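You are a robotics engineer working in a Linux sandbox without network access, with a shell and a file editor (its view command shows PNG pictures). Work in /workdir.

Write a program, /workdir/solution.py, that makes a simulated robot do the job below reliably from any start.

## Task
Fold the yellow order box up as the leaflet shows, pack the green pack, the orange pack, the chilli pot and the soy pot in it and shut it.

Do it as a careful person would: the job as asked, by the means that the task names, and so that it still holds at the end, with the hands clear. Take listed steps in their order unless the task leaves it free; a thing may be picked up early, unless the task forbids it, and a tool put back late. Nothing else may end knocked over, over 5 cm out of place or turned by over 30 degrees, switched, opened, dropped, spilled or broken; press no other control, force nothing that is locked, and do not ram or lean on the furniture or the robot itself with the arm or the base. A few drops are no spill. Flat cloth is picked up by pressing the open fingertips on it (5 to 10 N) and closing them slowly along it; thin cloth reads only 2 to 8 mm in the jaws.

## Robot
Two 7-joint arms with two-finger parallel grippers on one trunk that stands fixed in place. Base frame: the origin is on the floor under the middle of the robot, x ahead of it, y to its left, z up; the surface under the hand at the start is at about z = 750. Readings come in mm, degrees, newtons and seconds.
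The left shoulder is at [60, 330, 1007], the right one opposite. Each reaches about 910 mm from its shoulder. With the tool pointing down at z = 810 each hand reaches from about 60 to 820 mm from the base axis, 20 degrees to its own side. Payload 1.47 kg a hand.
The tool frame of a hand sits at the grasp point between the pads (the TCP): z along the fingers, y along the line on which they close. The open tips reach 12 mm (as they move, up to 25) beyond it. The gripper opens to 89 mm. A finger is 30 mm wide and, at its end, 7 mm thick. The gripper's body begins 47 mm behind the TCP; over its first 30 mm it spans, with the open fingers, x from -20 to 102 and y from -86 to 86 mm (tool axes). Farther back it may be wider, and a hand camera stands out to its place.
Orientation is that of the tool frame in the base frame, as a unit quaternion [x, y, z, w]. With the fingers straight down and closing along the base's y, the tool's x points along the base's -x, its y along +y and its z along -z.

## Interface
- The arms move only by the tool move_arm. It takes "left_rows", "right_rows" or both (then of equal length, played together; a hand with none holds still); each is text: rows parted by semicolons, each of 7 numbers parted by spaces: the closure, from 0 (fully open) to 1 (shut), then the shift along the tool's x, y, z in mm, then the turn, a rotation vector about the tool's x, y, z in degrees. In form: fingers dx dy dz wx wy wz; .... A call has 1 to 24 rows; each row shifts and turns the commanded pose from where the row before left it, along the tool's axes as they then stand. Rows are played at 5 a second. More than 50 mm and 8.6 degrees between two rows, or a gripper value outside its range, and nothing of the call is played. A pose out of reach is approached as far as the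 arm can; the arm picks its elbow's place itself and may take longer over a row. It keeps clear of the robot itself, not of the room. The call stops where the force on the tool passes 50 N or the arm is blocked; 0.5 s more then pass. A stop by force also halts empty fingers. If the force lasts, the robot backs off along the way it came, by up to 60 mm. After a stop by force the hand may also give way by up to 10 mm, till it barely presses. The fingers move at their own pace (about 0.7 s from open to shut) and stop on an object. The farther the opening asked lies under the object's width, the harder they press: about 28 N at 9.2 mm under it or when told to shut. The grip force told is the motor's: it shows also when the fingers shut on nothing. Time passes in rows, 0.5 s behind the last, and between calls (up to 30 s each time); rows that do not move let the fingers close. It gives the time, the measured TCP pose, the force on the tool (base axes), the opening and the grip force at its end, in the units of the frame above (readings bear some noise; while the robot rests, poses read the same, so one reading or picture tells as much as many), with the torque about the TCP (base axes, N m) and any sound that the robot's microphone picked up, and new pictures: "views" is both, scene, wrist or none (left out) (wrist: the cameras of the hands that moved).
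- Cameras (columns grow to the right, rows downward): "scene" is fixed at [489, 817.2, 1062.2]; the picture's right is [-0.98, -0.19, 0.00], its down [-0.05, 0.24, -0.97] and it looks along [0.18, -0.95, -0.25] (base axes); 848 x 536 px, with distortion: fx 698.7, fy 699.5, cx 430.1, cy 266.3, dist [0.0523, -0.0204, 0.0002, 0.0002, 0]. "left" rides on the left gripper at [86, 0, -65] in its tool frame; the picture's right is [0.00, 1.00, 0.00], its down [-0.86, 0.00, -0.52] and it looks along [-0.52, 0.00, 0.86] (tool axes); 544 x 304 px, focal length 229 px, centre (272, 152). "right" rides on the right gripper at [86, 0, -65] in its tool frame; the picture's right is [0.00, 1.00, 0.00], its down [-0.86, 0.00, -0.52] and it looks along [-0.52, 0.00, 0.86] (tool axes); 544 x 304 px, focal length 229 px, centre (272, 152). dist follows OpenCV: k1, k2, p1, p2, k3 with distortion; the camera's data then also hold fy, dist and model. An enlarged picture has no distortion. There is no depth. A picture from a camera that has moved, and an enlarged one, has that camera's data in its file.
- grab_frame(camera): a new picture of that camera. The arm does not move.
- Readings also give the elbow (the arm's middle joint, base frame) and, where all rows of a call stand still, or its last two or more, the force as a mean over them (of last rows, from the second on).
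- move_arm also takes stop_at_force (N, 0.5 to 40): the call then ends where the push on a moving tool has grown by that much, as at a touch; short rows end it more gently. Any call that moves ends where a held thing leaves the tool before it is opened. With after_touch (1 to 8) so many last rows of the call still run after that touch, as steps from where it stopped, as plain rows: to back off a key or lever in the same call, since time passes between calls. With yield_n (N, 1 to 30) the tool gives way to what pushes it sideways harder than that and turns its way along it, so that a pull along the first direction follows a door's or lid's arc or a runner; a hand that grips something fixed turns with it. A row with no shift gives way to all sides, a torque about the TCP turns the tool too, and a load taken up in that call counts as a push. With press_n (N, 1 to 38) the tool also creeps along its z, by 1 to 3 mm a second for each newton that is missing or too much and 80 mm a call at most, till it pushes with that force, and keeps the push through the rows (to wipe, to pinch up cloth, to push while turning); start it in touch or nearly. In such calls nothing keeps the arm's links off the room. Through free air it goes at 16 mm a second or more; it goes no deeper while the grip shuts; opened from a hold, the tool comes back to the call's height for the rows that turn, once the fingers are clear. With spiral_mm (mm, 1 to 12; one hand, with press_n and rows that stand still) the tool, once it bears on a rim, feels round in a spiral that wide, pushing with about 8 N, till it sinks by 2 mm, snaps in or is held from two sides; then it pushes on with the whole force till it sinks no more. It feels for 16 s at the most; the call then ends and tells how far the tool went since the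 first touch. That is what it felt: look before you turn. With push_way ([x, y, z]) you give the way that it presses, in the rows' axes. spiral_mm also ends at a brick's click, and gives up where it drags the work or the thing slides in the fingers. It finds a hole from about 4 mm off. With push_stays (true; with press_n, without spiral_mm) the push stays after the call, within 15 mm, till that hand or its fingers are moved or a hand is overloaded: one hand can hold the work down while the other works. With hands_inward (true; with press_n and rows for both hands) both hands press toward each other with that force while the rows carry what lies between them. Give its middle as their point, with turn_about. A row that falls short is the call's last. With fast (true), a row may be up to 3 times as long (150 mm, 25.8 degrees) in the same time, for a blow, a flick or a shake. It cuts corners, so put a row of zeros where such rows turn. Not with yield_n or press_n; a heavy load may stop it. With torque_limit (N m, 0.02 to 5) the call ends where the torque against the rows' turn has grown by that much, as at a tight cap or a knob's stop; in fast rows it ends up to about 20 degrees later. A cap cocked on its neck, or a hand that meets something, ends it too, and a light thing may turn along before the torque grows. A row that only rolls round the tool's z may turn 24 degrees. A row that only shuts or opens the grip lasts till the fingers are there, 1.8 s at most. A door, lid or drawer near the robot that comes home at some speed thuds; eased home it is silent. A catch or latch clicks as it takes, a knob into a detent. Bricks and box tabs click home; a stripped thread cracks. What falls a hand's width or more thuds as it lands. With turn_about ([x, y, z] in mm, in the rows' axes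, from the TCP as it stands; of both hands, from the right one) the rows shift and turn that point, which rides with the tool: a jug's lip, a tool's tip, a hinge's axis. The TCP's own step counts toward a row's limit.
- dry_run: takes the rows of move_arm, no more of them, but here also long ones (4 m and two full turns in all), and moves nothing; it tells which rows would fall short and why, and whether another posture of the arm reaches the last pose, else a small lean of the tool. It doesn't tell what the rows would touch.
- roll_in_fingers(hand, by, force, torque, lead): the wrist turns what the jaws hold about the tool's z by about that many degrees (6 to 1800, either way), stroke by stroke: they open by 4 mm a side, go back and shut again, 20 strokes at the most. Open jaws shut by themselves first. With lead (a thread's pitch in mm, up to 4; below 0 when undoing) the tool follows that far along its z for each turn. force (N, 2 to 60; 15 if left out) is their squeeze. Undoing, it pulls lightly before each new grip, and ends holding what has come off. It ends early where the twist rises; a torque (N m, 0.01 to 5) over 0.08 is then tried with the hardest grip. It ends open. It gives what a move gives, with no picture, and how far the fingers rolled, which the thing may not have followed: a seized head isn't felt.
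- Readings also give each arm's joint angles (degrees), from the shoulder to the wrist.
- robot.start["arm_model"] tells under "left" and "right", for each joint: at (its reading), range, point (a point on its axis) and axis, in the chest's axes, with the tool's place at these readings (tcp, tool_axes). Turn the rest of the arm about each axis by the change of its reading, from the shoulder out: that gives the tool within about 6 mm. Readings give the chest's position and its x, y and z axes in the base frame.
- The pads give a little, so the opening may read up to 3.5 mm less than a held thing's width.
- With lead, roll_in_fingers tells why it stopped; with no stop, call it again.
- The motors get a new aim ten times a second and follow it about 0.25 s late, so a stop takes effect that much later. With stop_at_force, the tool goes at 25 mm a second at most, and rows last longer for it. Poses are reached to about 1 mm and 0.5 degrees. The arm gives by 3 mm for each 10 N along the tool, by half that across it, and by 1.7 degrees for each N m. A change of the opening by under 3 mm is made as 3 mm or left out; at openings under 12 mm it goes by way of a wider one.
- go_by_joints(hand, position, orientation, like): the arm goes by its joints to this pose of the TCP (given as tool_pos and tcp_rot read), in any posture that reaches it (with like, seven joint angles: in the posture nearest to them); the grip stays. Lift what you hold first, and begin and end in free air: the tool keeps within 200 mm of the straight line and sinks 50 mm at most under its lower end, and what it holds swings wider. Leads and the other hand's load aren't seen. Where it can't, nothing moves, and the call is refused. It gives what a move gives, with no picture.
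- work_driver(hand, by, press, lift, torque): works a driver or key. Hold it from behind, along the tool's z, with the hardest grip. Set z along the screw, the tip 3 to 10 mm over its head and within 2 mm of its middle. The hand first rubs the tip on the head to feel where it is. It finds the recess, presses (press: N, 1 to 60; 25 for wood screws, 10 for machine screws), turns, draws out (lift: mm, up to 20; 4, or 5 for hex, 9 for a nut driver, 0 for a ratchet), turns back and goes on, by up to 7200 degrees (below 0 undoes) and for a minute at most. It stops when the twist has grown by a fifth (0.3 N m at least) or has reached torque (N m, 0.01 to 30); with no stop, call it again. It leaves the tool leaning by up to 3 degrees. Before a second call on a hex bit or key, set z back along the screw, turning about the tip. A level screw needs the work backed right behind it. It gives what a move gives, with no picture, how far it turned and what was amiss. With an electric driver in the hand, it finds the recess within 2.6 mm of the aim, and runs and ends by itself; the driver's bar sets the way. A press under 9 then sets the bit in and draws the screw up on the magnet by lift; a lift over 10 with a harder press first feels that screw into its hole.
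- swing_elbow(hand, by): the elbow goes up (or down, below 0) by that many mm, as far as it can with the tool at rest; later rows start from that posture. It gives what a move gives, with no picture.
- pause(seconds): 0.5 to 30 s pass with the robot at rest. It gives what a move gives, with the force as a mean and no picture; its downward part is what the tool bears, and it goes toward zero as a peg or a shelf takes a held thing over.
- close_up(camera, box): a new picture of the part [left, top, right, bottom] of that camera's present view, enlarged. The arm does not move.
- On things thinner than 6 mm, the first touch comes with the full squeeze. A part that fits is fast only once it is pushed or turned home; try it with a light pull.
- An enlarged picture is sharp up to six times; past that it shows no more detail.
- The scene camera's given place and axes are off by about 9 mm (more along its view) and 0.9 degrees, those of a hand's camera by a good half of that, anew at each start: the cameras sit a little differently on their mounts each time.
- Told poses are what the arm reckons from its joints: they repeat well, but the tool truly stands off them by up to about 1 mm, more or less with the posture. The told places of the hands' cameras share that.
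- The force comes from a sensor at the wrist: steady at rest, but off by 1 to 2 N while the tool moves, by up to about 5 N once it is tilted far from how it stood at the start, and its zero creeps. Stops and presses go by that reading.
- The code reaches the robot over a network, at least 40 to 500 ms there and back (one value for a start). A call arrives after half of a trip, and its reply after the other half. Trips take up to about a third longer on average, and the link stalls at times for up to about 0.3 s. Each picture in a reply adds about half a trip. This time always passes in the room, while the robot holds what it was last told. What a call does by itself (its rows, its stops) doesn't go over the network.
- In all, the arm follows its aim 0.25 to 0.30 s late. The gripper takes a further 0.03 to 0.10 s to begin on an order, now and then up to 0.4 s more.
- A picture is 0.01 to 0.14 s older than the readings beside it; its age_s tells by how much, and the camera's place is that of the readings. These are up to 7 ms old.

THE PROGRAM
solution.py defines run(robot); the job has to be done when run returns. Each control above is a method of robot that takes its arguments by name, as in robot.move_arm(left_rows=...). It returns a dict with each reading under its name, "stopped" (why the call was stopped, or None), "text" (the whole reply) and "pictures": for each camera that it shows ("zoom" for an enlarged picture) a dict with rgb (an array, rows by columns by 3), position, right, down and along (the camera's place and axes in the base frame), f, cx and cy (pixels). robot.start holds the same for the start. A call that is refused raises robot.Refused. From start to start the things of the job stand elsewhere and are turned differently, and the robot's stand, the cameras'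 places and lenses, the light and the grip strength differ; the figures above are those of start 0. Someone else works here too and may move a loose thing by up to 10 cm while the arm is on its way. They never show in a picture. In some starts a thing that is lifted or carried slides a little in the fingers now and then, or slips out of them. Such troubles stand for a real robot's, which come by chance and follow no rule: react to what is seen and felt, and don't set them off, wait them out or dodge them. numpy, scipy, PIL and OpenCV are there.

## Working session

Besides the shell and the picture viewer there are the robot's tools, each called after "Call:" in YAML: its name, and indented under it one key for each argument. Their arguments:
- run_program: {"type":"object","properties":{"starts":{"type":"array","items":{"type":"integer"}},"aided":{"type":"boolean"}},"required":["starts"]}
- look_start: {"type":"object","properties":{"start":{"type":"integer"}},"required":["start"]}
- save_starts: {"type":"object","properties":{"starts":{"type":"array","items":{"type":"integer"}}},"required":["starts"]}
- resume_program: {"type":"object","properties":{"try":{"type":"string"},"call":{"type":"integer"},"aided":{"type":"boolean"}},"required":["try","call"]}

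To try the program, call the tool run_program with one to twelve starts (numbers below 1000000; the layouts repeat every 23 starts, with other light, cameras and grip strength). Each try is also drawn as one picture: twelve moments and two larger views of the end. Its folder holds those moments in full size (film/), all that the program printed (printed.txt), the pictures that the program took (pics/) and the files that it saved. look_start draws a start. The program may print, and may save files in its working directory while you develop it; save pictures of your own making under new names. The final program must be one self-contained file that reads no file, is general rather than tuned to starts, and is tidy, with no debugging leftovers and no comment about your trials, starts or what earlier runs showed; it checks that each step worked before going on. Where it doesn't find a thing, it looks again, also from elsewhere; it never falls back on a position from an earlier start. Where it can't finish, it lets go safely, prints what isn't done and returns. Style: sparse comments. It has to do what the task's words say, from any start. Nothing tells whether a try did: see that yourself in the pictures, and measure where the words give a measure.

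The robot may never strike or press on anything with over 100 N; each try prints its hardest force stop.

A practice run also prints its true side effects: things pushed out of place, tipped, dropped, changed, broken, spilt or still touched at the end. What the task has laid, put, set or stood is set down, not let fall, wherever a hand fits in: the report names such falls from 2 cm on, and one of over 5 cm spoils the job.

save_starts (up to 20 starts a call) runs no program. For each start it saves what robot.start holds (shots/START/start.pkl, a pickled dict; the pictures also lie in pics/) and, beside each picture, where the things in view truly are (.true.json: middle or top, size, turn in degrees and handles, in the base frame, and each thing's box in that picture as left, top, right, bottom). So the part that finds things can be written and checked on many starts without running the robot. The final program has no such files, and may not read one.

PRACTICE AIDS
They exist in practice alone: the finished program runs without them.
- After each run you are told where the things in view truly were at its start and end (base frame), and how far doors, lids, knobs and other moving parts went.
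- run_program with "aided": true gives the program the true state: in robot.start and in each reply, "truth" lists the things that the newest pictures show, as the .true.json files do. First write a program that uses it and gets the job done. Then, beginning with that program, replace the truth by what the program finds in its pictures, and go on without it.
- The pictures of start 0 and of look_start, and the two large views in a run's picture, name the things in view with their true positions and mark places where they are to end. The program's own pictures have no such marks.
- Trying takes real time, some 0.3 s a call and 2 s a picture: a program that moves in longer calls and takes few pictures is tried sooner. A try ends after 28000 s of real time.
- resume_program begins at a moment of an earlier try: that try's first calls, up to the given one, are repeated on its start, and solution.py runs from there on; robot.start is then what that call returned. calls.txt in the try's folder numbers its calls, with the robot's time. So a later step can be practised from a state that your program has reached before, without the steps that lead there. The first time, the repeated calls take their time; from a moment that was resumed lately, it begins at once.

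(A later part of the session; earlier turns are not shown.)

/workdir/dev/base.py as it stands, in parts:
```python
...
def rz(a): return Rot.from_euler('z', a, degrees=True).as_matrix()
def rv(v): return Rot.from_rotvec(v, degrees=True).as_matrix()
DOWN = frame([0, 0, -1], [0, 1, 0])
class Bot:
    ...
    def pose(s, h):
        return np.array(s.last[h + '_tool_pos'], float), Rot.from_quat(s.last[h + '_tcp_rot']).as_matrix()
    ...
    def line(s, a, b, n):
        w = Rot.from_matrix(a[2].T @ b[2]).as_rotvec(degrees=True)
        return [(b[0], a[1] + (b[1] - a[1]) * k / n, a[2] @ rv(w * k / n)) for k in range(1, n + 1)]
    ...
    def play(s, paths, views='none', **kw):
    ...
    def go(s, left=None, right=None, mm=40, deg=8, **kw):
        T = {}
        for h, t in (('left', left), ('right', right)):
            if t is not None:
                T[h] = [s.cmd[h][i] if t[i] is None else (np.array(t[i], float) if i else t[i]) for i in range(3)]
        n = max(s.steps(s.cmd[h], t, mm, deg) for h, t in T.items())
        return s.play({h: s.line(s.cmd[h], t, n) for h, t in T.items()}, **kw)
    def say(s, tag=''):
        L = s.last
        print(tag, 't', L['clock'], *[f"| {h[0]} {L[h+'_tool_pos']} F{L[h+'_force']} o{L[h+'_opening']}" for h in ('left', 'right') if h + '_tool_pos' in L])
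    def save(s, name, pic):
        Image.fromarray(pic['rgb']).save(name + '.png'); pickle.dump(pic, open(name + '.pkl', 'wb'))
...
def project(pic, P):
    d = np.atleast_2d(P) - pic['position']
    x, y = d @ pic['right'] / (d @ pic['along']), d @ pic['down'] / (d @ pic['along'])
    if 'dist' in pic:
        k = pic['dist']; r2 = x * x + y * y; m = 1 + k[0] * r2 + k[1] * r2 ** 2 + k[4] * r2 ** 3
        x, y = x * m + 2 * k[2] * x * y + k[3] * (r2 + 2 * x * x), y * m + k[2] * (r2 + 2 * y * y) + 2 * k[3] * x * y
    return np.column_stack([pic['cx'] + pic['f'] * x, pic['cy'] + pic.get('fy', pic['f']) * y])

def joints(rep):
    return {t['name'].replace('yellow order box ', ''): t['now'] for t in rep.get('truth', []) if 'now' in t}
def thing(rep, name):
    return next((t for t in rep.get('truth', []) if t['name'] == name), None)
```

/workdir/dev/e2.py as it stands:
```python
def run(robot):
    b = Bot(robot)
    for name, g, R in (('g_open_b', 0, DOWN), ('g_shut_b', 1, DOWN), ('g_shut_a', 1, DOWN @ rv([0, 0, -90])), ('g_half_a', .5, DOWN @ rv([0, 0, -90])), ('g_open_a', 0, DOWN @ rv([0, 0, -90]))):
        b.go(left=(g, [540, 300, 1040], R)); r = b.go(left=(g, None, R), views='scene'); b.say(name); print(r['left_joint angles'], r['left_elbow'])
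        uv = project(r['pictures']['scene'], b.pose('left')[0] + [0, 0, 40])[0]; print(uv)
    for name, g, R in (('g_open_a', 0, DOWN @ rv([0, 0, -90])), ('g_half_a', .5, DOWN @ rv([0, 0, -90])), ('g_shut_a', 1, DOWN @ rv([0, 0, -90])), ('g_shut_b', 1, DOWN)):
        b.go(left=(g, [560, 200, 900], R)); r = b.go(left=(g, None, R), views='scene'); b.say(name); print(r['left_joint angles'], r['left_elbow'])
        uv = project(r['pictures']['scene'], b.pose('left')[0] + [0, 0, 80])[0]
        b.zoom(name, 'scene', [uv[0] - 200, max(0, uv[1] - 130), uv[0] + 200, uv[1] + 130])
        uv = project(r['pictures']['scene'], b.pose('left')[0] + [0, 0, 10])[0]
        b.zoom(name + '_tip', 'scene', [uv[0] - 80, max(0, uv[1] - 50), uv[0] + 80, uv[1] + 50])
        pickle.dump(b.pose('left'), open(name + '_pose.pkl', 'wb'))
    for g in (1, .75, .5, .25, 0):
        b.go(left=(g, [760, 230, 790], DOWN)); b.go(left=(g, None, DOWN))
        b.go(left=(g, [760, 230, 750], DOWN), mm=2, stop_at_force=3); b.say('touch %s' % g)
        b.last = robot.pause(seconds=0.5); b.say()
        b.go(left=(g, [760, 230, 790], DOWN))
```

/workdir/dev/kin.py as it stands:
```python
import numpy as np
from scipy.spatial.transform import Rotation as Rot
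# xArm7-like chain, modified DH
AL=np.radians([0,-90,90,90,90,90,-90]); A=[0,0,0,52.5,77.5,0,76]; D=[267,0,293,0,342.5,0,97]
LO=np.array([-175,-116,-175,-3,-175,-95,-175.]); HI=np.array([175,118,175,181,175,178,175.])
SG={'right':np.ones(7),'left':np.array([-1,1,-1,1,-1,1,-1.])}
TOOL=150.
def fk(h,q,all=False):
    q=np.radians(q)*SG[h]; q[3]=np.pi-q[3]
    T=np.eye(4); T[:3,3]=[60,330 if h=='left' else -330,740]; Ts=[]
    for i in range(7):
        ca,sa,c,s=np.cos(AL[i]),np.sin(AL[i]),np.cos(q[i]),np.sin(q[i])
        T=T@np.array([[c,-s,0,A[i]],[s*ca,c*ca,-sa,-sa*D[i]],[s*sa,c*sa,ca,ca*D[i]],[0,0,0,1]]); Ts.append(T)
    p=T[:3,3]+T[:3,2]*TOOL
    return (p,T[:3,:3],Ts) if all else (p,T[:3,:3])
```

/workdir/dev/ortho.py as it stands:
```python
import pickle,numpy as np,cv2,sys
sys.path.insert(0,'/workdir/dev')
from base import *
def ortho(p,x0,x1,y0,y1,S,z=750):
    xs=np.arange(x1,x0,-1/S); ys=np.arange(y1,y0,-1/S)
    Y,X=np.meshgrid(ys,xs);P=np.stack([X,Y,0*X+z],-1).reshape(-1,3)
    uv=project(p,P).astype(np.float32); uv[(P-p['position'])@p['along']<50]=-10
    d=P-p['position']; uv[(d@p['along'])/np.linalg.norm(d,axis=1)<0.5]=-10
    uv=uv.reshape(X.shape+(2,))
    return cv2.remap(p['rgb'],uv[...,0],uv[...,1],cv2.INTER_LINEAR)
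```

Call:
run_program:
  starts: [36]

```text
start 36: the program ran to its end; ended at 62 s after 51 calls; force stops 0; side effects: none; picture: runs/004_start36/film.png
truly, at the start (base frame, mm): yellow order box middle [567.0, 32.0, 751.0], turned -98.0 degrees; green pack middle [517.0, 317.0, 764.0], turned -77.0 degrees; yellow order box inside top [571.0, 32.0, 752.0], turned -98.0 degrees; orange pack middle [537.0, -335.0, 764.0], turned -116.0 degrees; chilli pot middle [674.0, 298.0, 764.0], turned -80.0 degrees; soy pot middle [646.0, -359.0, 764.0], turned -61.0 degrees; yellow order box left front ear middle [501.0, 165.0, 751.0], turned to -0.0 degrees (shut 90.0, open 0.0); yellow order box front wall middle [481.0, 45.0, 751.0], turned to 0.0 degrees (shut 90.0, open 0.0); yellow order box left outer wall middle [586.0, 158.0, 751.0], turned to -0.0 degrees (shut 90.0, open 0.0); yellow order box left wall top middle [590.0, 189.0, 751.0], turned to 0.0 degrees (shut 90.0, open 0.0); yellow order box left inner wall middle [595.0, 219.0, 751.0], turned to 0.0 degrees (shut 90.0, open 0.0); yellow order box right inner wall middle [539.0, -154.0, 751.0], turned to 0.0 degrees (shut 90.0, open 0.0); yellow order box right front ear middle [465.0, -75.0, 751.0], turned to -0.0 degrees (shut 90.0, open 0.0); yellow order box right wall top middle [544.0, -124.0, 751.0], turned to 0.0 degrees (shut 90.0, open 0.0); yellow order box right outer wall middle [548.0, -93.0, 751.0], turned to -0.0 degrees (shut 90.0, open 0.0); yellow order box left back ear middle [670.0, 140.0, 751.0], turned to 0.0 degrees (shut 90.0, open 0.0)
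truly, at the end (base frame, mm): yellow order box middle [567.0, 32.0, 751.0], turned -98.0 degrees; green pack middle [517.0, 317.0, 764.0], turned -77.0 degrees; yellow order box inside top [571.0, 32.0, 752.0], turned -98.0 degrees; orange pack middle [537.0, -335.0, 764.0], turned -116.0 degrees; chilli pot middle [674.0, 298.0, 764.0], turned -80.0 degrees; soy pot middle [646.0, -359.0, 764.0], turned -61.0 degrees; yellow order box left lid wing middle [757.0, 117.0, 751.0], turned to 0.0 degrees (shut 90.0, open 0.0); yellow order box left back ear middle [670.0, 140.0, 751.0], turned to 0.0 degrees (shut 90.0, open 0.0); yellow order box left inner wall middle [595.0, 219.0, 751.0], turned to 0.0 degrees (shut 90.0, open 0.0); yellow order box left wall top middle [590.0, 189.0, 751.0], turned to 0.0 degrees (shut 90.0, open 0.0); yellow order box left outer wall middle [586.0, 158.0, 751.0], turned to -0.0 degrees (shut 90.0, open 0.0); yellow order box lid middle [738.0, 7.0, 751.0], turned to -0.0 degrees (shut 90.0, open 0.0); yellow order box back wall middle [653.0, 20.0, 751.0], turned to -0.0 degrees (shut 90.0, open 0.0); yellow order box tuck flap middle [820.0, -5.0, 751.0], turned to -0.0 degrees (shut 90.0, open 0.0); yellow order box left front ear middle [501.0, 165.0, 751.0], turned to -0.0 degrees (shut 90.0, open 0.0); yellow order box right inner wall middle [539.0, -154.0, 751.0], turned to 0.0 degrees (shut 90.0, open 0.0)
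truly, parts that move: yellow order box left front ear turns from 90 (shut) to 0 (open) degrees: -0 at the start, -0 to -0 on the way, -0 at the end; yellow order box front wall turns from 90 (shut) to 0 (open) degrees: 0 at the start, 0 to 0 on the way, 0 at the end; yellow order box left outer wall turns from 90 (shut) to 0 (open) degrees: -0 at the start, -0 to -0 on the way, -0 at the end; yellow order box left wall top turns from 90 (shut) to 0 (open) degrees: 0 at the start, 0 to 0 on the way, 0 at the end; yellow order box left inner wall turns from 90 (shut) to 0 (open) degrees: 0 at the start, 0 to 0 on the way, 0 at the end; yellow order box right inner wall turns from 90 (shut) to 0 (open) degrees: 0 at the start, 0 to 0 on the way, 0 at the end; yellow order box right front ear turns from 90 (shut) to 0 (open) degrees: -0 at the start, -0 to -0 on the way, -0 at the end; yellow order box right wall top turns from 90 (shut) to 0 (open) degrees: 0 at the start, 0 to 0 on the way, 0 at the end
.1, -0.2, 0.1] o88.8
[132.7, -32.4, -108.3, 110.6, -35.0, 63.1, -51.2] [212.0, 422.0, 1245.9]
g_shut_a t 22.3 | l [559.6, 199.7, 900.0] F[0.1, -0.1, 0.1] o0.0 | r [420.9, -193.3, 1059.9] F[-0.2, -0.2, 0.1] o88.8
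[132.7, -32.4, -108.3, 110.6, -35.0, 63.1, -51.2] [212.0, 422.0, 1245.9]
g_shut_b t 26.9 | l [560.4, 199.5, 899.9] F[0.1, -0.2, 0.1] o0.0 | r [420.9, -193.3, 1059.9] F[-0.2, -0.2, 0.1] o88.8
[128.0, -48.3, -95.9, 108.7, -50.8, 73.2, -131.6] [238.0, 473.0, 1198.1]
   stopped: stopped in row 10 (left hand): the force on the tool changed by as much as was asked; the commanded pose now lies on the row's line, as far along as the tool got
touch 1 t 32.9 | l [759.9, 230.2, 774.1] F[-0.1, -0.1, 0.6] o0.0 | r [420.8, -193.1, 1059.8] F[-0.3, -0.1, 0.2] o88.8
 t 33.9 | l [759.9, 230.0, 774.1] F[-0.1, -0.2, 0.3] o0.0 | r [420.8, -193.1, 1059.8] F[-0.3, -0.1, 0.2] o88.8
   stopped: stopped in row 10 (left hand): the force on the tool changed by as much as was asked; the commanded pose now lies on the row's line, as far along as the tool got
touch 0.75 t 39.5 | l [760.0, 229.7, 775.2] F[-0.1, -0.2, 0.8] o22.0 | r [420.8, -193.1, 1059.9] F[-0.3, -0.1, 0.1] o88.8
 t 40.5 | l [760.1, 229.6, 775.2] F[0.0, -0.3, 0.4] o22.0 | r [420.8, -193.1, 1059.8] F[-0.3, -0.1, 0.1] o88.8
   stopped: stopped in row 10 (left hand): the force on the tool changed by as much as was asked; the commanded pose now lies on the row's line, as far along as the tool got
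touch 0.5 t 45.8 | l [759.7, 229.5, 773.3] F[0.0, -0.3, 0.7] o44.8 | r [420.8, -193.1, 1059.8] F[-0.2, -0.2, 0.1] o88.8
 t 46.9 | l [759.7, 229.4, 773.3] F[-0.1, -0.2, 0.4] o44.8 | r [420.8, -193.1, 1059.9] F[-0.4, -0.1, 0.2] o88.8
   stopped: stopped in row 13 (left hand): the force on the tool changed by as much as was asked; the commanded pose now lies on the row's line, as far along as the tool got
touch 0.25 t 52.8 | l [760.1, 230.7, 769.3] F[-0.1, 0.0, 0.7] o66.8 | r [420.8, -193.1, 1059.9] F[-0.3, -0.2, 0.0] o88.8
 t 53.8 | l [760.1, 230.5, 769.3] F[0.0, 0.0, 0.5] o66.8 | r [420.8, -193.1, 1059.8] F[-0.2, -0.1, 0.0] o88.8
   stopped: stopped in row 16 (left hand): the force on the tool changed by as much as was asked; the commanded pose now lies on the row's line, as far along as the tool got
touch 0 t 60.4 | l [760.0, 230.0, 762.1] F[0.2, -0.3, 0.5] o88.8 | r [420.8, -193.1, 1059.8] F[-0.3, -0.1, 0.0] o88.8
 t 61.5 | l [760.1, 229.9, 762.1] F[0.1, -0.1, 0.3] o88.8 | r [420.8, -193.1, 1059.8] F[-0.2, -0.2, 0.0] o88.8
```

```bash
cd /workdir; cat > dev/grip_ortho.py <<'EOF'
import sys; sys.path.insert(0,'/workdir/dev')
from base import *
D='/workdir/runs/004_start36/'
ims=[]
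for n,ax in (('g_open_a',1),('g_shut_a',1),('g_shut_b',0)):
    p,R=pickle.load(open(D+n+'_pose.pkl','rb'))
    S=2.4
    a=np.arange(-110,130,1/S); z=np.arange(-220,40,1/S)
    Aa,Z=np.meshgrid(a,z); L=np.zeros(Aa.shape+(3,)); L[...,ax]=Aa; L[...,2]=Z
    P=L.reshape(-1,3)@R.T+p
    out=np.zeros(Aa.shape+(3,),np.uint8)
    for m in (n,n+'_tip'):
        pic=pickle.load(open(D+m+'.pkl','rb'))
        uv=project(pic,P).astype(np.float32).reshape(Aa.shape+(2,))
        im=cv2.remap(pic['rgb'],uv[...,0],uv[...,1],cv2.INTER_CUBIC)
        k=(uv[...,0]>1)&(uv[...,1]>1)&(uv[...,0]<pic['rgb'].shape[1]-2)&(uv[...,1]<pic['rgb'].shape[0]-2)
        out[k]=im[k]
    out=(255*(out/255.)**0.55).astype(np.uint8)
    for v in range(-100,130,20): cv2.line(out,(int((v+110)*S),0),(int((v+110)*S),8),(255,0,0)); cv2.putText(out,str(v),(int((v+110)*S)-10,20),0,.35,(255,0,0))
    for v in range(-200,40,20): cv2.line(out,(0,int((v+220)*S)),(8,int((v+220)*S)),(255,0,0)); cv2.putText(out,str(v),(10,int((v+220)*S)+4),0,.35,(255,0,0))
    ims.append(out)
Image.fromarray(np.hstack(ims)).save('/workdir/tmp/a.png')
EOF
python3 dev/grip_ortho.py
```

```text
(no output)
```

View /workdir/tmp/a.png

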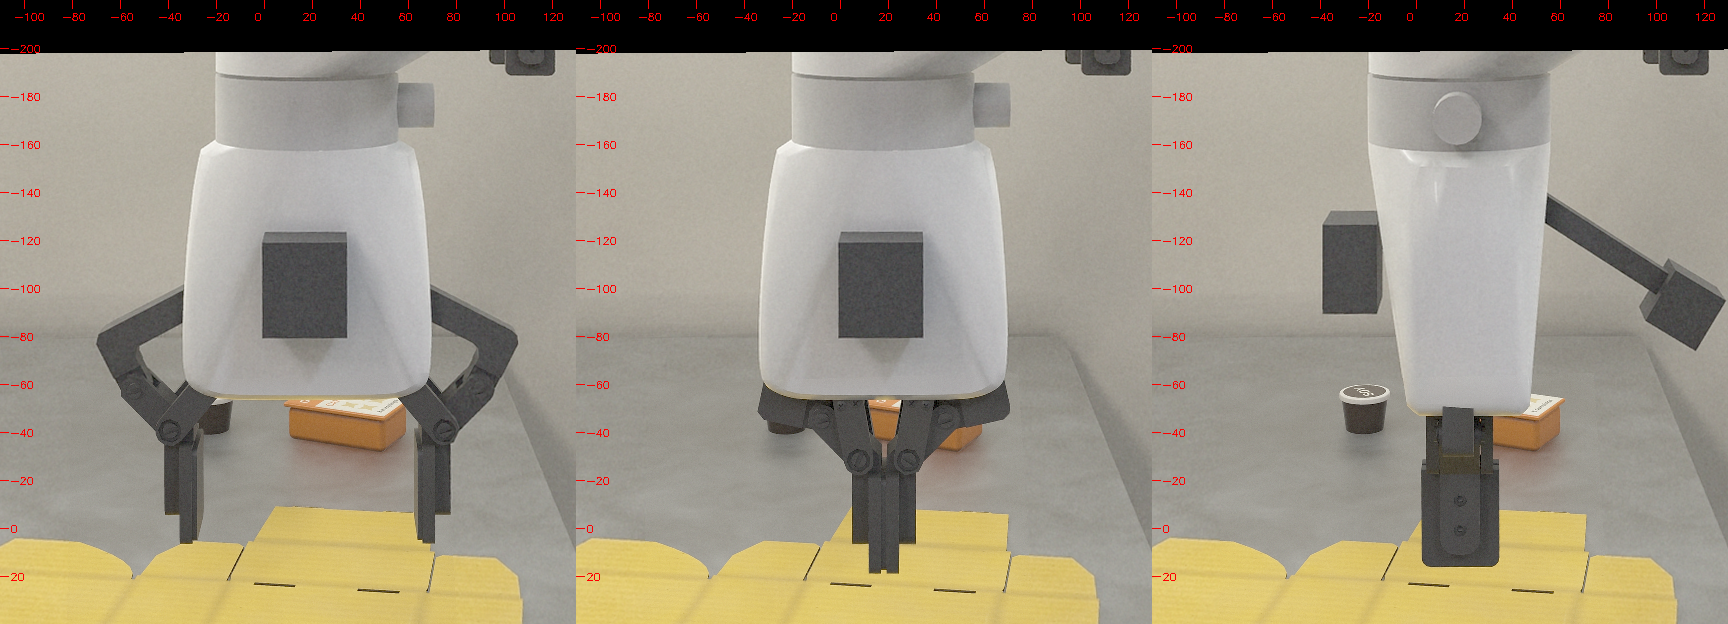

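```bash
cd /workdir
cat > dev/e3.py <<'EOF'
def run(robot):
    b = Bot(robot)
    t = thing(robot.start, 'yellow order box'); c = np.array(t['centre']); c[2] = 750; B = rz(t['yaw'])
    W = lambda x, y, z: c + B @ [x, y, z]
    D = rz(t['yaw'] + 90) @ DOWN
    def J(tag):
        r = robot.grab_frame(camera='scene'); b.last.update({k: v for k, v in r.items() if 'force' in k})
        print(tag, {k: v for k, v in joints(r).items() if abs(v) > .4}, 'F', B.T @ b.last['left_force'] // .1 / 10, np.round(B.T @ (b.pose('left')[0] - c), 1), thing(r, 'yellow order box')['centre'])
    b.go(left=(1, W(-232, 0, 60), D), right=(1, W(30, 0, 60), D))
    b.go(right=(1, W(30, 0, 30), D), left=(1, W(-232, 0, 30), D))
    b.go(right=(1, None, D), press_n=20, push_stays=True); b.say('hold')
    b.go(left=(1, W(-232, 0, 20), D), mm=1, stop_at_force=2); b.say('table')
    z = b.pose('left')[0][2] - 750
    for x in (-226, -224.5, -223.5, -222.5, -221.5):
        b.go(left=(1, W(x, 0, z), D), mm=2); print(x, np.round(B.T @ b.last['left_force'], 1), np.round(B.T @ (b.pose('left')[0] - c), 1))
        if (B.T @ b.last['left_force'])[0] < -5: break
    x0 = x
    L = 118
    for a in (1, 3, 6, 10, 15, 25):
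        b.go(left=(1, W(x0 + L * (1 - np.cos(np.radians(a))), 0, z + L * np.sin(np.radians(a))), D), mm=2); J(a)
EOF
./mk dev/base.py dev/e3.py
```

```text
(no output)
```

Call:
run_program:
  starts: [36]
  aided: true

```text
start 36: the program ran to its end; ended at 23 s after 21 calls; force stops 0; side effects: order box is still touched; picture: runs/005_start36/film.png
truly, at the start (base frame, mm): yellow order box middle [567.0, 32.0, 751.0], turned -98.0 degrees; green pack middle [517.0, 317.0, 764.0], turned -77.0 degrees; yellow order box inside top [571.0, 32.0, 752.0], turned -98.0 degrees; orange pack middle [537.0, -335.0, 764.0], turned -116.0 degrees; chilli pot middle [674.0, 298.0, 764.0], turned -80.0 degrees; soy pot middle [646.0, -359.0, 764.0], turned -61.0 degrees; yellow order box left front ear middle [501.0, 165.0, 751.0], turned to -0.0 degrees (shut 90.0, open 0.0); yellow order box front wall middle [481.0, 45.0, 751.0], turned to 0.0 degrees (shut 90.0, open 0.0); yellow order box left outer wall middle [586.0, 158.0, 751.0], turned to -0.0 degrees (shut 90.0, open 0.0); yellow order box left wall top middle [590.0, 189.0, 751.0], turned to 0.0 degrees (shut 90.0, open 0.0); yellow order box left inner wall middle [595.0, 219.0, 751.0], turned to 0.0 degrees (shut 90.0, open 0.0); yellow order box right inner wall middle [539.0, -154.0, 751.0], turned to 0.0 degrees (shut 90.0, open 0.0); yellow order box right front ear middle [465.0, -75.0, 751.0], turned to -0.0 degrees (shut 90.0, open 0.0); yellow order box right wall top middle [544.0, -124.0, 751.0], turned to 0.0 degrees (shut 90.0, open 0.0); yellow order box right outer wall middle [548.0, -93.0, 751.0], turned to -0.0 degrees (shut 90.0, open 0.0); yellow order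 box left back ear middle [670.0, 140.0, 751.0], turned to 0.0 degrees (shut 90.0, open 0.0)
truly, at the end (base frame, mm): yellow order box middle [569.0, 33.0, 751.0], turned -98.0 degrees; green pack middle [517.0, 317.0, 764.0], turned -77.0 degrees; yellow order box inside top [573.0, 32.0, 752.0], turned -98.0 degrees; orange pack middle [537.0, -335.0, 764.0], turned -116.0 degrees; chilli pot middle [674.0, 298.0, 764.0], turned -80.0 degrees; soy pot middle [646.0, -359.0, 764.0], turned -61.0 degrees; yellow order box left inner wall middle [596.0, 219.0, 751.0], turned to -0.0 degrees (shut 90.0, open 0.0); yellow order box left wall top middle [592.0, 189.0, 751.0], turned to -0.0 degrees (shut 90.0, open 0.0); yellow order box front wall middle [483.0, 46.0, 751.0], turned to 0.0 degrees (shut 90.0, open 0.0); yellow order box back wall middle [655.0, 20.0, 751.0], turned to 0.0 degrees (shut 90.0, open 0.0); yellow order box right outer wall middle [550.0, -93.0, 751.0], turned to 0.0 degrees (shut 90.0, open 0.0); yellow order box left outer wall middle [587.0, 159.0, 751.0], turned to 0.0 degrees (shut 90.0, open 0.0); yellow order box right front ear middle [466.0, -75.0, 751.0], turned to 0.0 degrees (shut 90.0, open 0.0); yellow order box right back ear middle [635.0, -100.0, 751.0], turned to 0.0 degrees (shut 90.0, open 0.0); yellow order box right wall top middle [546.0, -123.0, 751.0], turned to -0.0 degrees (shut 90.0, open 0.0); yellow order box left front ear middle [502.0, 166.0, 751.0], turned to 0.0 degrees (shut 90.0, open 0.0)
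truly, parts that move: yellow order box left front ear turns from 90 (shut) to 0 (open) degrees: -0 at the start, -0 to -0 on the way, 0 at the end; yellow order box front wall turns from 90 (shut) to 0 (open) degrees: 0 at the start, 0 to 0 on the way, 0 at the end; yellow order box left outer wall turns from 90 (shut) to 0 (open) degrees: -0 at the start, -0 to -0 on the way, 0 at the end; yellow order box left wall top turns from 90 (shut) to 0 (open) degrees: 0 at the start, 0 to 0 on the way, -0 at the end; yellow order box left inner wall turns from 90 (shut) to 0 (open) degrees: 0 at the start, 0 to 0 on the way, -0 at the end; yellow order box right inner wall turns from 90 (shut) to 0 (open) degrees: 0 at the start, 0 to 0 on the way, 0 at the end; yellow order box right front ear turns from 90 (shut) to 0 (open) degrees: -0 at the start, -0 to -0 on the way, 0 at the end; yellow order box right wall top turns from 90 (shut) to 0 (open) degrees: 0 at the start, 0 to 0 on the way, -0 at the end
hold t 4.3 | l [599.3, 261.5, 780.4] F[0.0, -0.2, 0.2] o0.0 | r [562.5, 2.4, 776.2] F[-1.7, -0.2, 5.1] o0.0
   stopped: stopped in row 8 (left hand): the force on the tool changed by as much as was asked; the commanded pose now lies on the row's line, as far along as the tool got
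table t 6.7 | l [598.6, 261.8, 774.7] F[0.0, -0.2, 0.2] o0.0 | r [564.0, 2.9, 775.9] F[-6.9, -2.9, 20.0] o0.0
-226 [0.1 0.3 0.1] [-2.258e+02 -1.000e-01  2.480e+01]
-224.5 [-0.3  0.5  0.6] [-2.247e+02 -1.000e-01  2.430e+01]
-223.5 [-0.3  0.2  0.1] [-2.236e+02 -2.000e-01  2.470e+01]
-222.5 [-1.  -0.3  2.3] [-223.     0.8   24.9]
-221.5 [-1.8 -0.7  3.7] [-222.2    0.6   25.9]
1 {} F [0.8 0.1 1.6] [-221.2    0.6   26.5] [569.0, 33.0, 751.0]
3 {} F [ 0.1  0.1 -0.1] [-221.4    1.4   29.8] [569.0, 33.0, 751.0]
6 {} F [0.1 0.  0.2] [-221.2    0.9   36.1] [569.0, 33.0, 751.0]
10 {} F [0.1 0.  0. ] [-219.8    0.4   44.2] [569.0, 33.0, 751.0]
15 {} F [ 0.1  0.3 -0.1] [-217.7    1.2   54.3] [569.0, 33.0, 751.0]
25 {} F [ 0.1  0.  -0.1] [-210.9    1.2   74. ] [569.0, 33.0, 751.0]
```

```bash
cd /workdir; python3 -c "
import sys; sys.path.insert(0,'dev')
from ortho import *
ims=[]
for s in range(23):
    d=pickle.load(open(f'shots/{s}/start.pkl','rb'))
    im=ortho(d['pictures']['scene'],150,1000,-850,600,0.3)
    for x in range(200,1000,100): cv2.line(im,(0,int((1000-x)*.3)),(8,int((1000-x)*.3)),(0,255,255),1); cv2.putText(im,str(x),(10,int((1000-x)*.3)+3),0,.3,(255,0,0))
    for y in range(-800,700,200): cv2.line(im,(int((600-y)*.3),245),(int((600-y)*.3),255),(0,255,255),1); cv2.putText(im,str(y),(int((600-y)*.3)-10,242),0,.3,(255,0,0))
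    cv2.putText(im,'s%d'%s,(40,20),0,.6,(255,255,255))
    ims.append(im)
ims.append(im*0)
Image.fromarray(np.vstack([np.hstack(ims[i:i+4]) for i in range(0,24,4)])).save('tmp/a.png')
"
```

```text
(no output)
```

View /workdir/tmp/a.png

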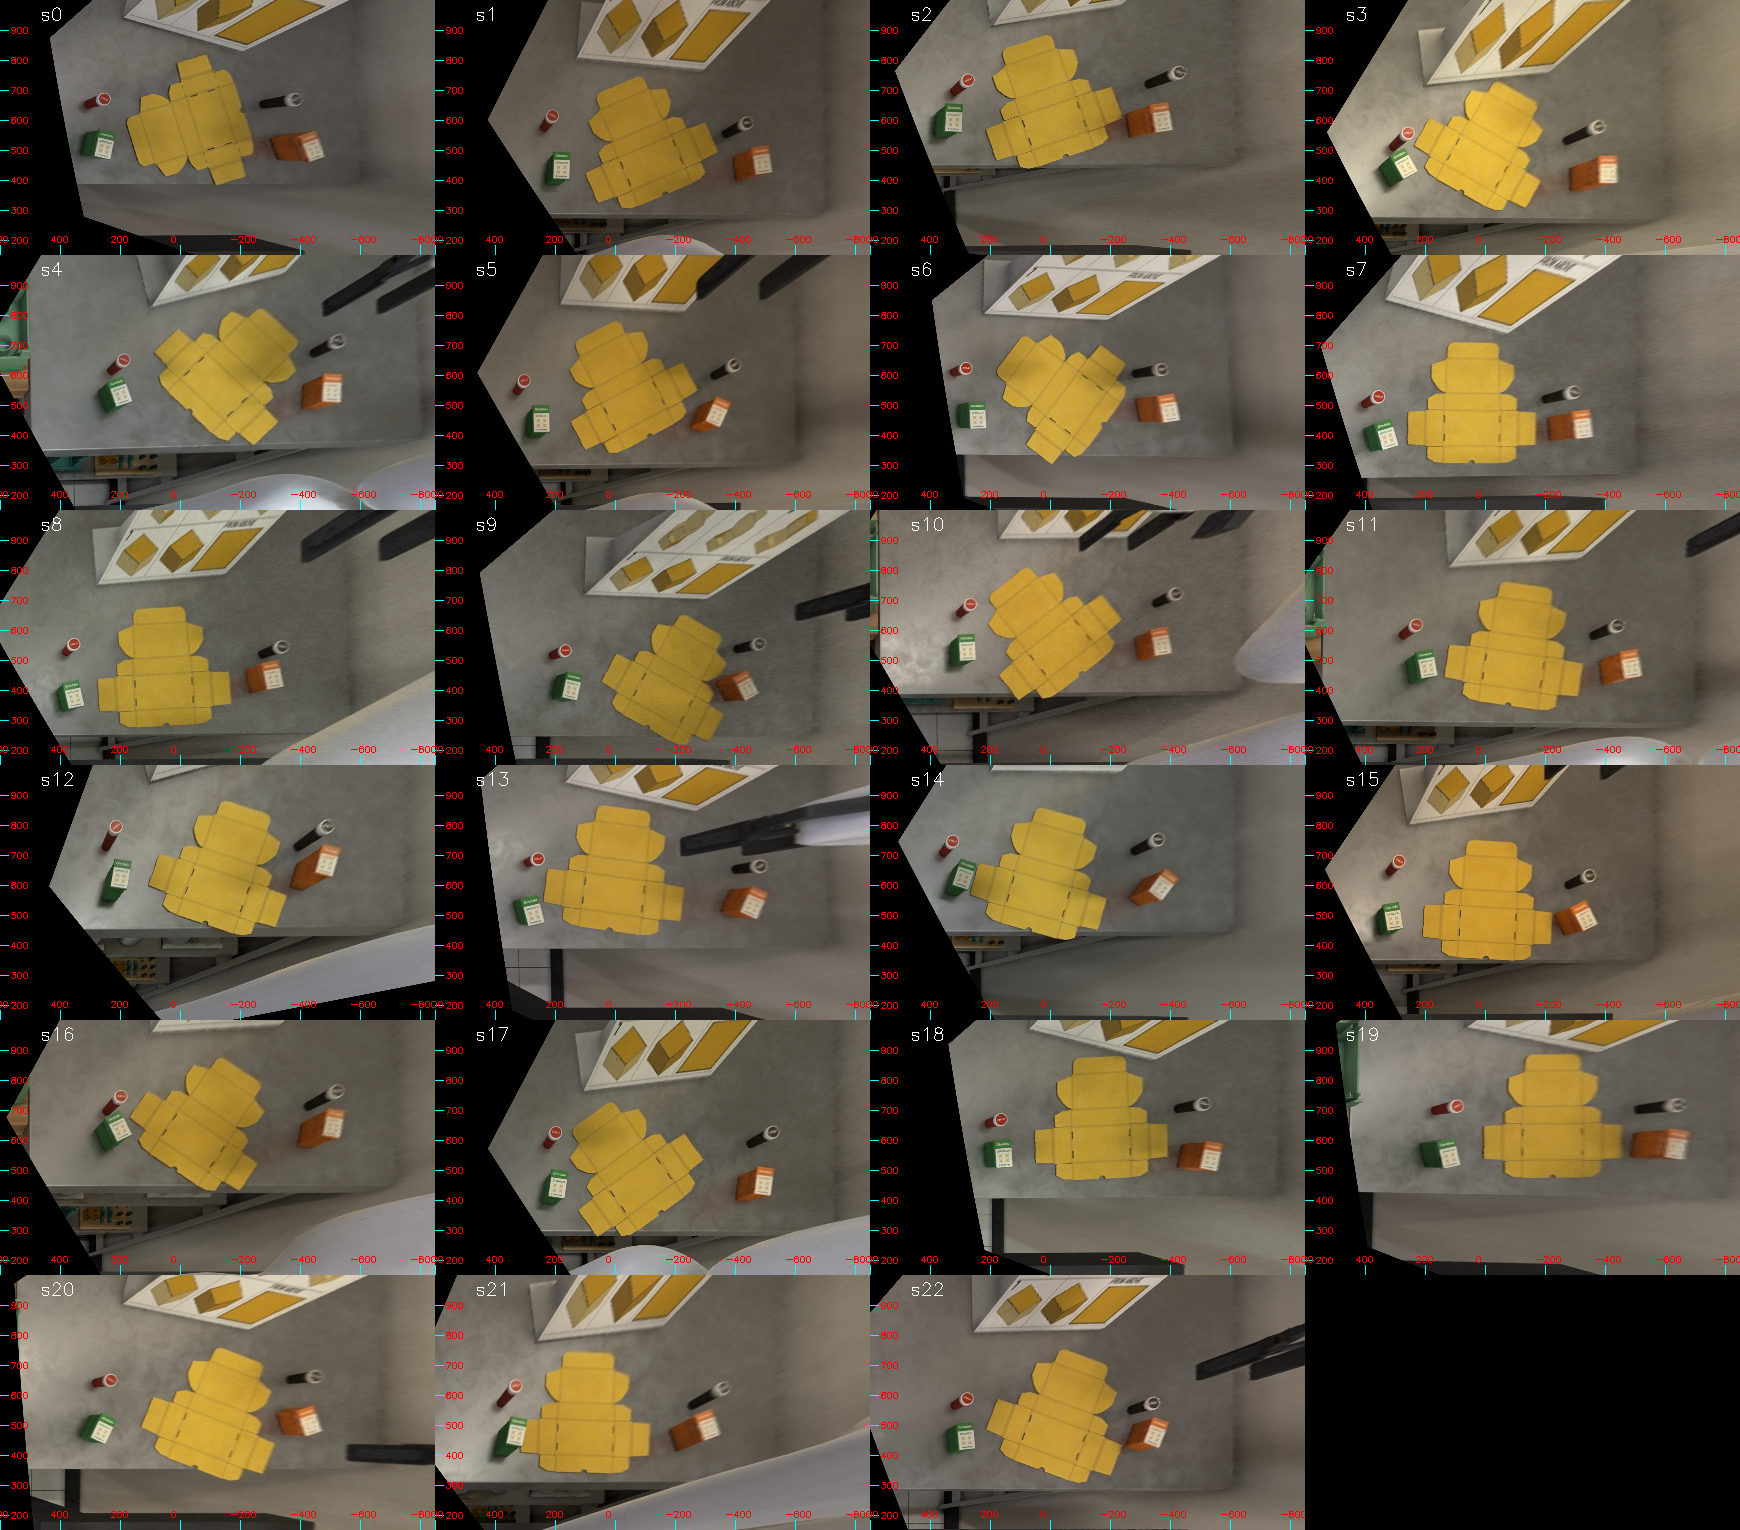

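```bash
cd /workdir; cat > dev/e4.py <<'EOF'
def run(robot):
    b = Bot(robot); log = open('log.txt', 'w')
    t = thing(robot.start, 'yellow order box'); c = np.array(t['centre']); c[2] = 750; B = rz(t['yaw'])
    W = lambda x, y, z: c + B @ [x, y, z]
    D = rz(t['yaw'] + 90) @ DOWN
    def J(tag):
        r = robot.grab_frame(camera='scene')
        print(tag, {k: v for k, v in joints(r).items() if abs(v) > .9}, 'F', np.round(B.T @ b.last['left_force'], 1), np.round(B.T @ (b.pose('left')[0] - c), 1), thing(r, 'yellow order box')['centre'], file=log, flush=True)
        return r
    b.go(left=(1, [400, 250, 950], DOWN), right=(0, W(0, 30, 40), D))
    b.go(right=(0, W(0, 30, 16), D))
    b.go(right=(0, None, D), press_n=10)
    b.cmd['right'][1] = b.pose('right')[0]
    b.go(right=(0, [465 + 30, 0, b.cmd['right'][1][2]], DOWN), press_n=10, mm=10); b.say()
    b.cmd['right'][1] = b.pose('right')[0]
    b.go(right=(0, b.cmd['right'][1] + [0, 0, 30], DOWN))
    t = thing(J('moved'), 'yellow order box'); c = np.array(t['centre']); c[2] = 750; B = rz(t['yaw']); print(t)
    D = rz(t['yaw'] + 90) @ DOWN
    DR = rv(B @ [0, 25, 0]) @ D
    b.go(right=(1, W(75, 30, 32) + [0, 0, 20], DR)); b.go(right=(1, W(75, 30, 6) - DR @ [0, 0, 25], DR))
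    b.go(right=(1, None, DR), press_n=12, push_stays=True); b.say('hold')
    # leading lower corner of the finger is the working point
    def put(y, z, tilt, **kw):
        R = rv(B @ [tilt, 0, 0]) @ D
        return b.go(left=(1, W(-50, y, z) - R @ [-15.5, 0, 25], R), **kw)
    put(-135, 40, 30); put(-135, -12, 30); put(-105, -12, 30, mm=10); J('under')
    def at(a, r=45):
        a = np.radians(a); return -58.5 - r * np.cos(a), r * np.sin(a)
    for a in (10, 30, 0, 45, 60, 0, 60, 75, 90, 0, 60, 90, 105, 120, 30, 90, 120, 135, 150, 30):
        if a < 40 and a != 10:
            pass
        a0 = getattr(b, 'a', -10); b.a = a
        n = int(abs(a - a0) / 6) + 1; path = []
        for k in range(1, n + 1):
            aa = a0 + (a - a0) * k / n
            tilt = np.clip(30 - (aa - 90) * .7, 0, 30)
            R = rv(B @ [tilt, 0, 0]) @ D
            y, z = at(aa)
            path.append((1, W(-50, y, z) - R @ [-15.5, 0, 25], R))
        b.play({'left': path + [path[-1]] * 2}); J(a)
    b.last = robot.pause(seconds=20); J('20 s')
EOF
./mk dev/base.py dev/e4.py
```

```text
(no output)
```

Call:
run_program:
  starts: [36]
  aided: true

```text
start 36: the program ran to its end; ended at 91 s after 55 calls; force stops 0; side effects: order box is still touched; picture: runs/006_start36/film.png
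truly, at the start (base frame, mm): yellow order box middle [567.0, 32.0, 751.0], turned -98.0 degrees; green pack middle [517.0, 317.0, 764.0], turned -77.0 degrees; yellow order box inside top [571.0, 32.0, 752.0], turned -98.0 degrees; orange pack middle [537.0, -335.0, 764.0], turned -116.0 degrees; chilli pot middle [674.0, 298.0, 764.0], turned -80.0 degrees; soy pot middle [646.0, -359.0, 764.0], turned -61.0 degrees; yellow order box left front ear middle [501.0, 165.0, 751.0], turned to -0.0 degrees (shut 90.0, open 0.0); yellow order box front wall middle [481.0, 45.0, 751.0], turned to 0.0 degrees (shut 90.0, open 0.0); yellow order box left outer wall middle [586.0, 158.0, 751.0], turned to -0.0 degrees (shut 90.0, open 0.0); yellow order box left wall top middle [590.0, 189.0, 751.0], turned to 0.0 degrees (shut 90.0, open 0.0); yellow order box left inner wall middle [595.0, 219.0, 751.0], turned to 0.0 degrees (shut 90.0, open 0.0); yellow order box right inner wall middle [539.0, -154.0, 751.0], turned to 0.0 degrees (shut 90.0, open 0.0); yellow order box right front ear middle [465.0, -75.0, 751.0], turned to -0.0 degrees (shut 90.0, open 0.0); yellow order box right wall top middle [544.0, -124.0, 751.0], turned to 0.0 degrees (shut 90.0, open 0.0); yellow order box right outer wall middle [548.0, -93.0, 751.0], turned to -0.0 degrees (shut 90.0, open 0.0); yellow order box left back ear middle [670.0, 140.0, 751.0], turned to 0.0 degrees (shut 90.0, open 0.0)
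truly, at the end (base frame, mm): yellow order box middle [490.0, 13.0, 751.0], turned -96.0 degrees; green pack middle [517.0, 317.0, 764.0], turned -77.0 degrees; yellow order box inside top [494.0, 12.0, 752.0], turned -96.0 degrees; orange pack middle [537.0, -335.0, 764.0], turned -116.0 degrees; chilli pot middle [674.0, 298.0, 764.0], turned -80.0 degrees; soy pot middle [646.0, -359.0, 764.0], turned -61.0 degrees; yellow order box right outer wall middle [476.0, -113.0, 751.0], turned to 0.8 degrees (shut 90.0, open 0.0); yellow order box front wall middle [405.0, 22.0, 761.0], turned to 20.3 degrees (shut 90.0, open 0.0); yellow order box right back ear middle [562.0, -117.0, 752.0], turned to 1.2 degrees (shut 90.0, open 0.0); yellow order box right wall top middle [473.0, -144.0, 752.0], turned to -0.0 degrees (shut 90.0, open 0.0); yellow order box left front ear middle [419.0, 143.0, 760.0], turned to 0.0 degrees (shut 90.0, open 0.0); yellow order box back wall middle [576.0, 4.0, 751.0], turned to 0.0 degrees (shut 90.0, open 0.0); yellow order box right inner wall middle [470.0, -174.0, 752.0], turned to -0.0 degrees (shut 90.0, open 0.0); yellow order box right front ear middle [394.0, -100.0, 760.0], turned to 0.3 degrees (shut 90.0, open 0.0); yellow order box right lid wing middle [652.0, -116.0, 751.0], turned to 1.0 degrees (shut 90.0, open 0.0); yellow order box left outer wall middle [503.0, 139.0, 751.0], turned to 0.0 degrees (shut 90.0, open 0.0)
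truly, parts that move: yellow order box left front ear turns from 90 (shut) to 0 (open) degrees: -0 at the start, -0 to -0 on the way, 0 at the end; yellow order box front wall turns from 90 (shut) to 0 (open) degrees: 0 at the start, 0 to 46.1 on the way, 20.3 at the end; yellow order box left outer wall turns from 90 (shut) to 0 (open) degrees: -0 at the start, -0 to -0 on the way, 0 at the end; yellow order box left wall top turns from 90 (shut) to 0 (open) degrees: 0 at the start, 0 to 0 on the way, -0 at the end; yellow order box left inner wall turns from 90 (shut) to 0 (open) degrees: 0 at the start, 0 to 0 on the way, 0 at the end; yellow order box right inner wall turns from 90 (shut) to 0 (open) degrees: 0 at the start, 0 to 0 on the way, -0 at the end; yellow order box right front ear turns from 90 (shut) to 0 (open) degrees: -0 at the start, -0 to 0.3 on the way, 0.3 at the end; yellow order box right wall top turns from 90 (shut) to 0 (open) degrees: 0 at the start, 0 to 0 on the way, -0 at the end
 t 8.1 | l [399.7, 249.6, 950.3] F[0.3, -0.2, 0.1] o0.0 | r [499.4, 0.8, 763.1] F[2.3, 0.5, 9.5] o90.0
{'name': 'yellow order box', 'centre': [479.0, 9.0, 751.0], 'size': [196.0, 117.0, 2.0], 'yaw': -91.0, 'tilt': 0, 'foot_top_z': [750.0, 752.0]}
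hold t 13.1 | l [399.4, 249.8, 950.3] F[0.2, -0.3, 0.2] o0.0 | r [502.9, -76.7, 774.5] F[-3.8, -2.2, 11.7] o0.0
```

```bash
cd /workdir; cat $(ls -d runs/* | tail -1)/log.txt
```

```text
moved {} F [0.3 0.3 0.2] [-192.3 -195.9  200.3] [479.0, 9.0, 751.0]
under {'front wall': 1.3} F [ 0.  -1.9  0.1] [ -50.2 -131.4    1.9] [480.0, 9.0, 751.0]
10 {'front wall': 13.3} F [-0.2 -1.5 -1.6] [ -50.2 -129.6   21. ] [484.0, 11.0, 751.0]
30 {'front wall': 25.5, 'right back ear': 1.2, 'right lid wing': 1.1} F [-0.3 -2.1 -1.6] [ -49.6 -124.1   36.7] [487.0, 12.0, 751.0]
0 {'front wall': 9.1, 'right back ear': 1.2, 'right lid wing': 1.1} F [ 0.4 -0.3  0.1] [ -49.6 -130.3   14.1] [487.0, 12.0, 751.0]
45 {'front wall': 34.3, 'right back ear': 1.2, 'right lid wing': 1.1} F [-0.5 -3.1 -0.8] [ -50.6 -118.1   45.3] [488.0, 12.0, 751.0]
60 {'front wall': 46.1, 'right back ear': 1.2, 'right lid wing': 1.1} F [ 0.1 -2.5 -1. ] [ -50.2 -108.7   52.6] [490.0, 13.0, 751.0]
0 {'front wall': 20.3, 'right back ear': 1.2, 'right lid wing': 1.1} F [ 0.6 -0.4  0.3] [ -49.7 -130.2   14.3] [490.0, 13.0, 751.0]
60 {'front wall': 20.3, 'right back ear': 1.2, 'right lid wing': 1.1} F [ 0.6 -0.4 -0.1] [ -50.4 -107.4   53.1] [490.0, 13.0, 751.0]
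75 {'front wall': 20.3, 'right back ear': 1.2, 'right lid wing': 1.1} F [ 0.4 -0.4  0. ] [-49.5 -96.6  57.7] [490.0, 13.0, 751.0]
90 {'front wall': 20.3, 'right back ear': 1.2, 'right lid wing': 1.1} F [ 0.6 -0.5  0.1] [-50.2 -85.   58.7] [490.0, 13.0, 751.0]
0 {'front wall': 20.3, 'right back ear': 1.2, 'right lid wing': 1.1} F [ 0.4 -0.4  0.1] [ -49.5 -129.9   14.4] [490.0, 13.0, 751.0]
60 {'front wall': 20.3, 'right back ear': 1.2, 'right lid wing': 1.1} F [ 0.5 -0.4  0.1] [ -50.1 -107.9   53.3] [490.0, 13.0, 751.0]
90 {'front wall': 20.3, 'right back ear': 1.2, 'right lid wing': 1.1} F [ 0.5 -0.4  0. ] [-49.8 -84.8  59.2] [490.0, 13.0, 751.0]
105 {'front wall': 20.3, 'right back ear': 1.2, 'right lid wing': 1.1} F [ 0.3 -0.4  0.1] [-50.1 -70.8  62. ] [490.0, 13.0, 751.0]
120 {'front wall': 20.3, 'right back ear': 1.2} F [ 0.4 -0.1  0.1] [-49.8 -55.9  61.3] [490.0, 13.0, 751.0]
30 {'front wall': 20.3, 'right back ear': 1.2, 'right lid wing': 1.1} F [ 0.9 -0.2  0.2] [ -50.  -124.2   36.8] [490.0, 13.0, 751.0]
90 {'front wall': 20.3, 'right back ear': 1.2, 'right lid wing': 1.1} F [ 0.5 -0.3 -0.2] [-49.7 -85.3  59.1] [490.0, 13.0, 751.0]
120 {'front wall': 20.3, 'right back ear': 1.2} F [ 0.3 -0.1  0. ] [-49.6 -55.4  62. ] [490.0, 13.0, 751.0]
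135 {'front wall': 20.3, 'right back ear': 1.2} F [0.5 0.  0. ] [-49.9 -42.5  57.4] [490.0, 13.0, 751.0]
150 {'front wall': 20.3, 'right back ear': 1.2} F [0.3 0.2 0.1] [-49.9 -35.2  48.1] [490.0, 13.0, 751.0]
30 {'front wall': 20.3, 'right back ear': 1.2, 'right lid wing': 1.1} F [ 0.5 -0.1  0. ] [ -49.5 -123.8   37. ] [490.0, 13.0, 751.0]
20 s {'front wall': 20.3, 'right back ear': 1.2, 'right lid wing': 1.0} F [ 0.3 -0.2  0.2] [ -49.5 -123.7   37. ] [490.0, 13.0, 751.0]
```

```bash
cd /workdir; cat > dev/e4.py <<'EOF'
def run(robot):
    b = Bot(robot); log = open('log.txt', 'w')
    t = thing(robot.start, 'yellow order box'); c = np.array(t['centre']); c[2] = 750; B = rz(t['yaw'])
    W = lambda x, y, z: c + B @ [x, y, z]
    D = rz(t['yaw'] + 90) @ DOWN
    def J(tag):
        r = robot.grab_frame(camera='scene'); t = thing(r, 'yellow order box')
        print(tag, {k: v for k, v in joints(r).items() if abs(v) > 1.9}, 'F', np.round(B.T @ b.last['left_force'], 1), t['centre'], t['yaw'], t['tilt'], file=log, flush=True)
        return r
    b.go(left=(1, [400, 250, 950], DOWN), right=(0, W(0, 30, 40), D))
    b.go(right=(0, W(0, 30, 16), D))
    b.go(right=(0, None, D), press_n=20); b.go(right=(0, None, D), press_n=20)
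    b.cmd['right'][1] = b.pose('right')[0]
    b.go(right=(0, [465 + 30, 0, b.cmd['right'][1][2]], DOWN), press_n=20, mm=10); b.say()
    b.cmd['right'][1] = b.pose('right')[0]
    b.go(right=(0, b.cmd['right'][1] + [0, 0, 30], DOWN))
    t = thing(J('moved'), 'yellow order box'); c = np.array(t['centre']); c[2] = 750; B = rz(t['yaw']); print(t)
    D = rz(t['yaw'] + 90) @ DOWN
    b.go(right=(0.3, W(60, 20, 50), D)); b.go(right=(0.3, W(60, 20, 24), D))
    b.go(right=(0.3, None, D), press_n=25, push_stays=True); b.say('hold')
    def T(y, z, tilt):
        R = rv(B @ [tilt, 0, 0]) @ rv(B @ [0, -30, 0]) @ D
        return (1, W(-60, y, z) - R @ [-15.5, 0, 25], R)
    b.go(left=T(-135, 40, 30)); b.go(left=T(-135, -12, 30)); b.go(left=T(-105, -12, 30), mm=10); J('under')
    def at(a, r=42):
        a = np.radians(a); return -58.5 - r * np.cos(a), r * np.sin(a)
    for a in (20, 0, 40, 10, 70, 30, 100, 40, 100, 130, 60, 150, 70, 170, 70):
        a0 = getattr(b, 'a', -10); b.a = a
        n = int(abs(a - a0) / 6) + 1; path = []
        for k in range(1, n + 1):
            aa = a0 + (a - a0) * k / n
            path.append(T(*at(aa), np.clip(30 - (aa - 90) * .7, 0, 30)))
        b.play({'left': path + [path[-1]] * 2}); J(a)
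    b.last = robot.pause(seconds=20); J('20 s')
EOF
./mk dev/base.py dev/e4.py
```

```text
(no output)
```

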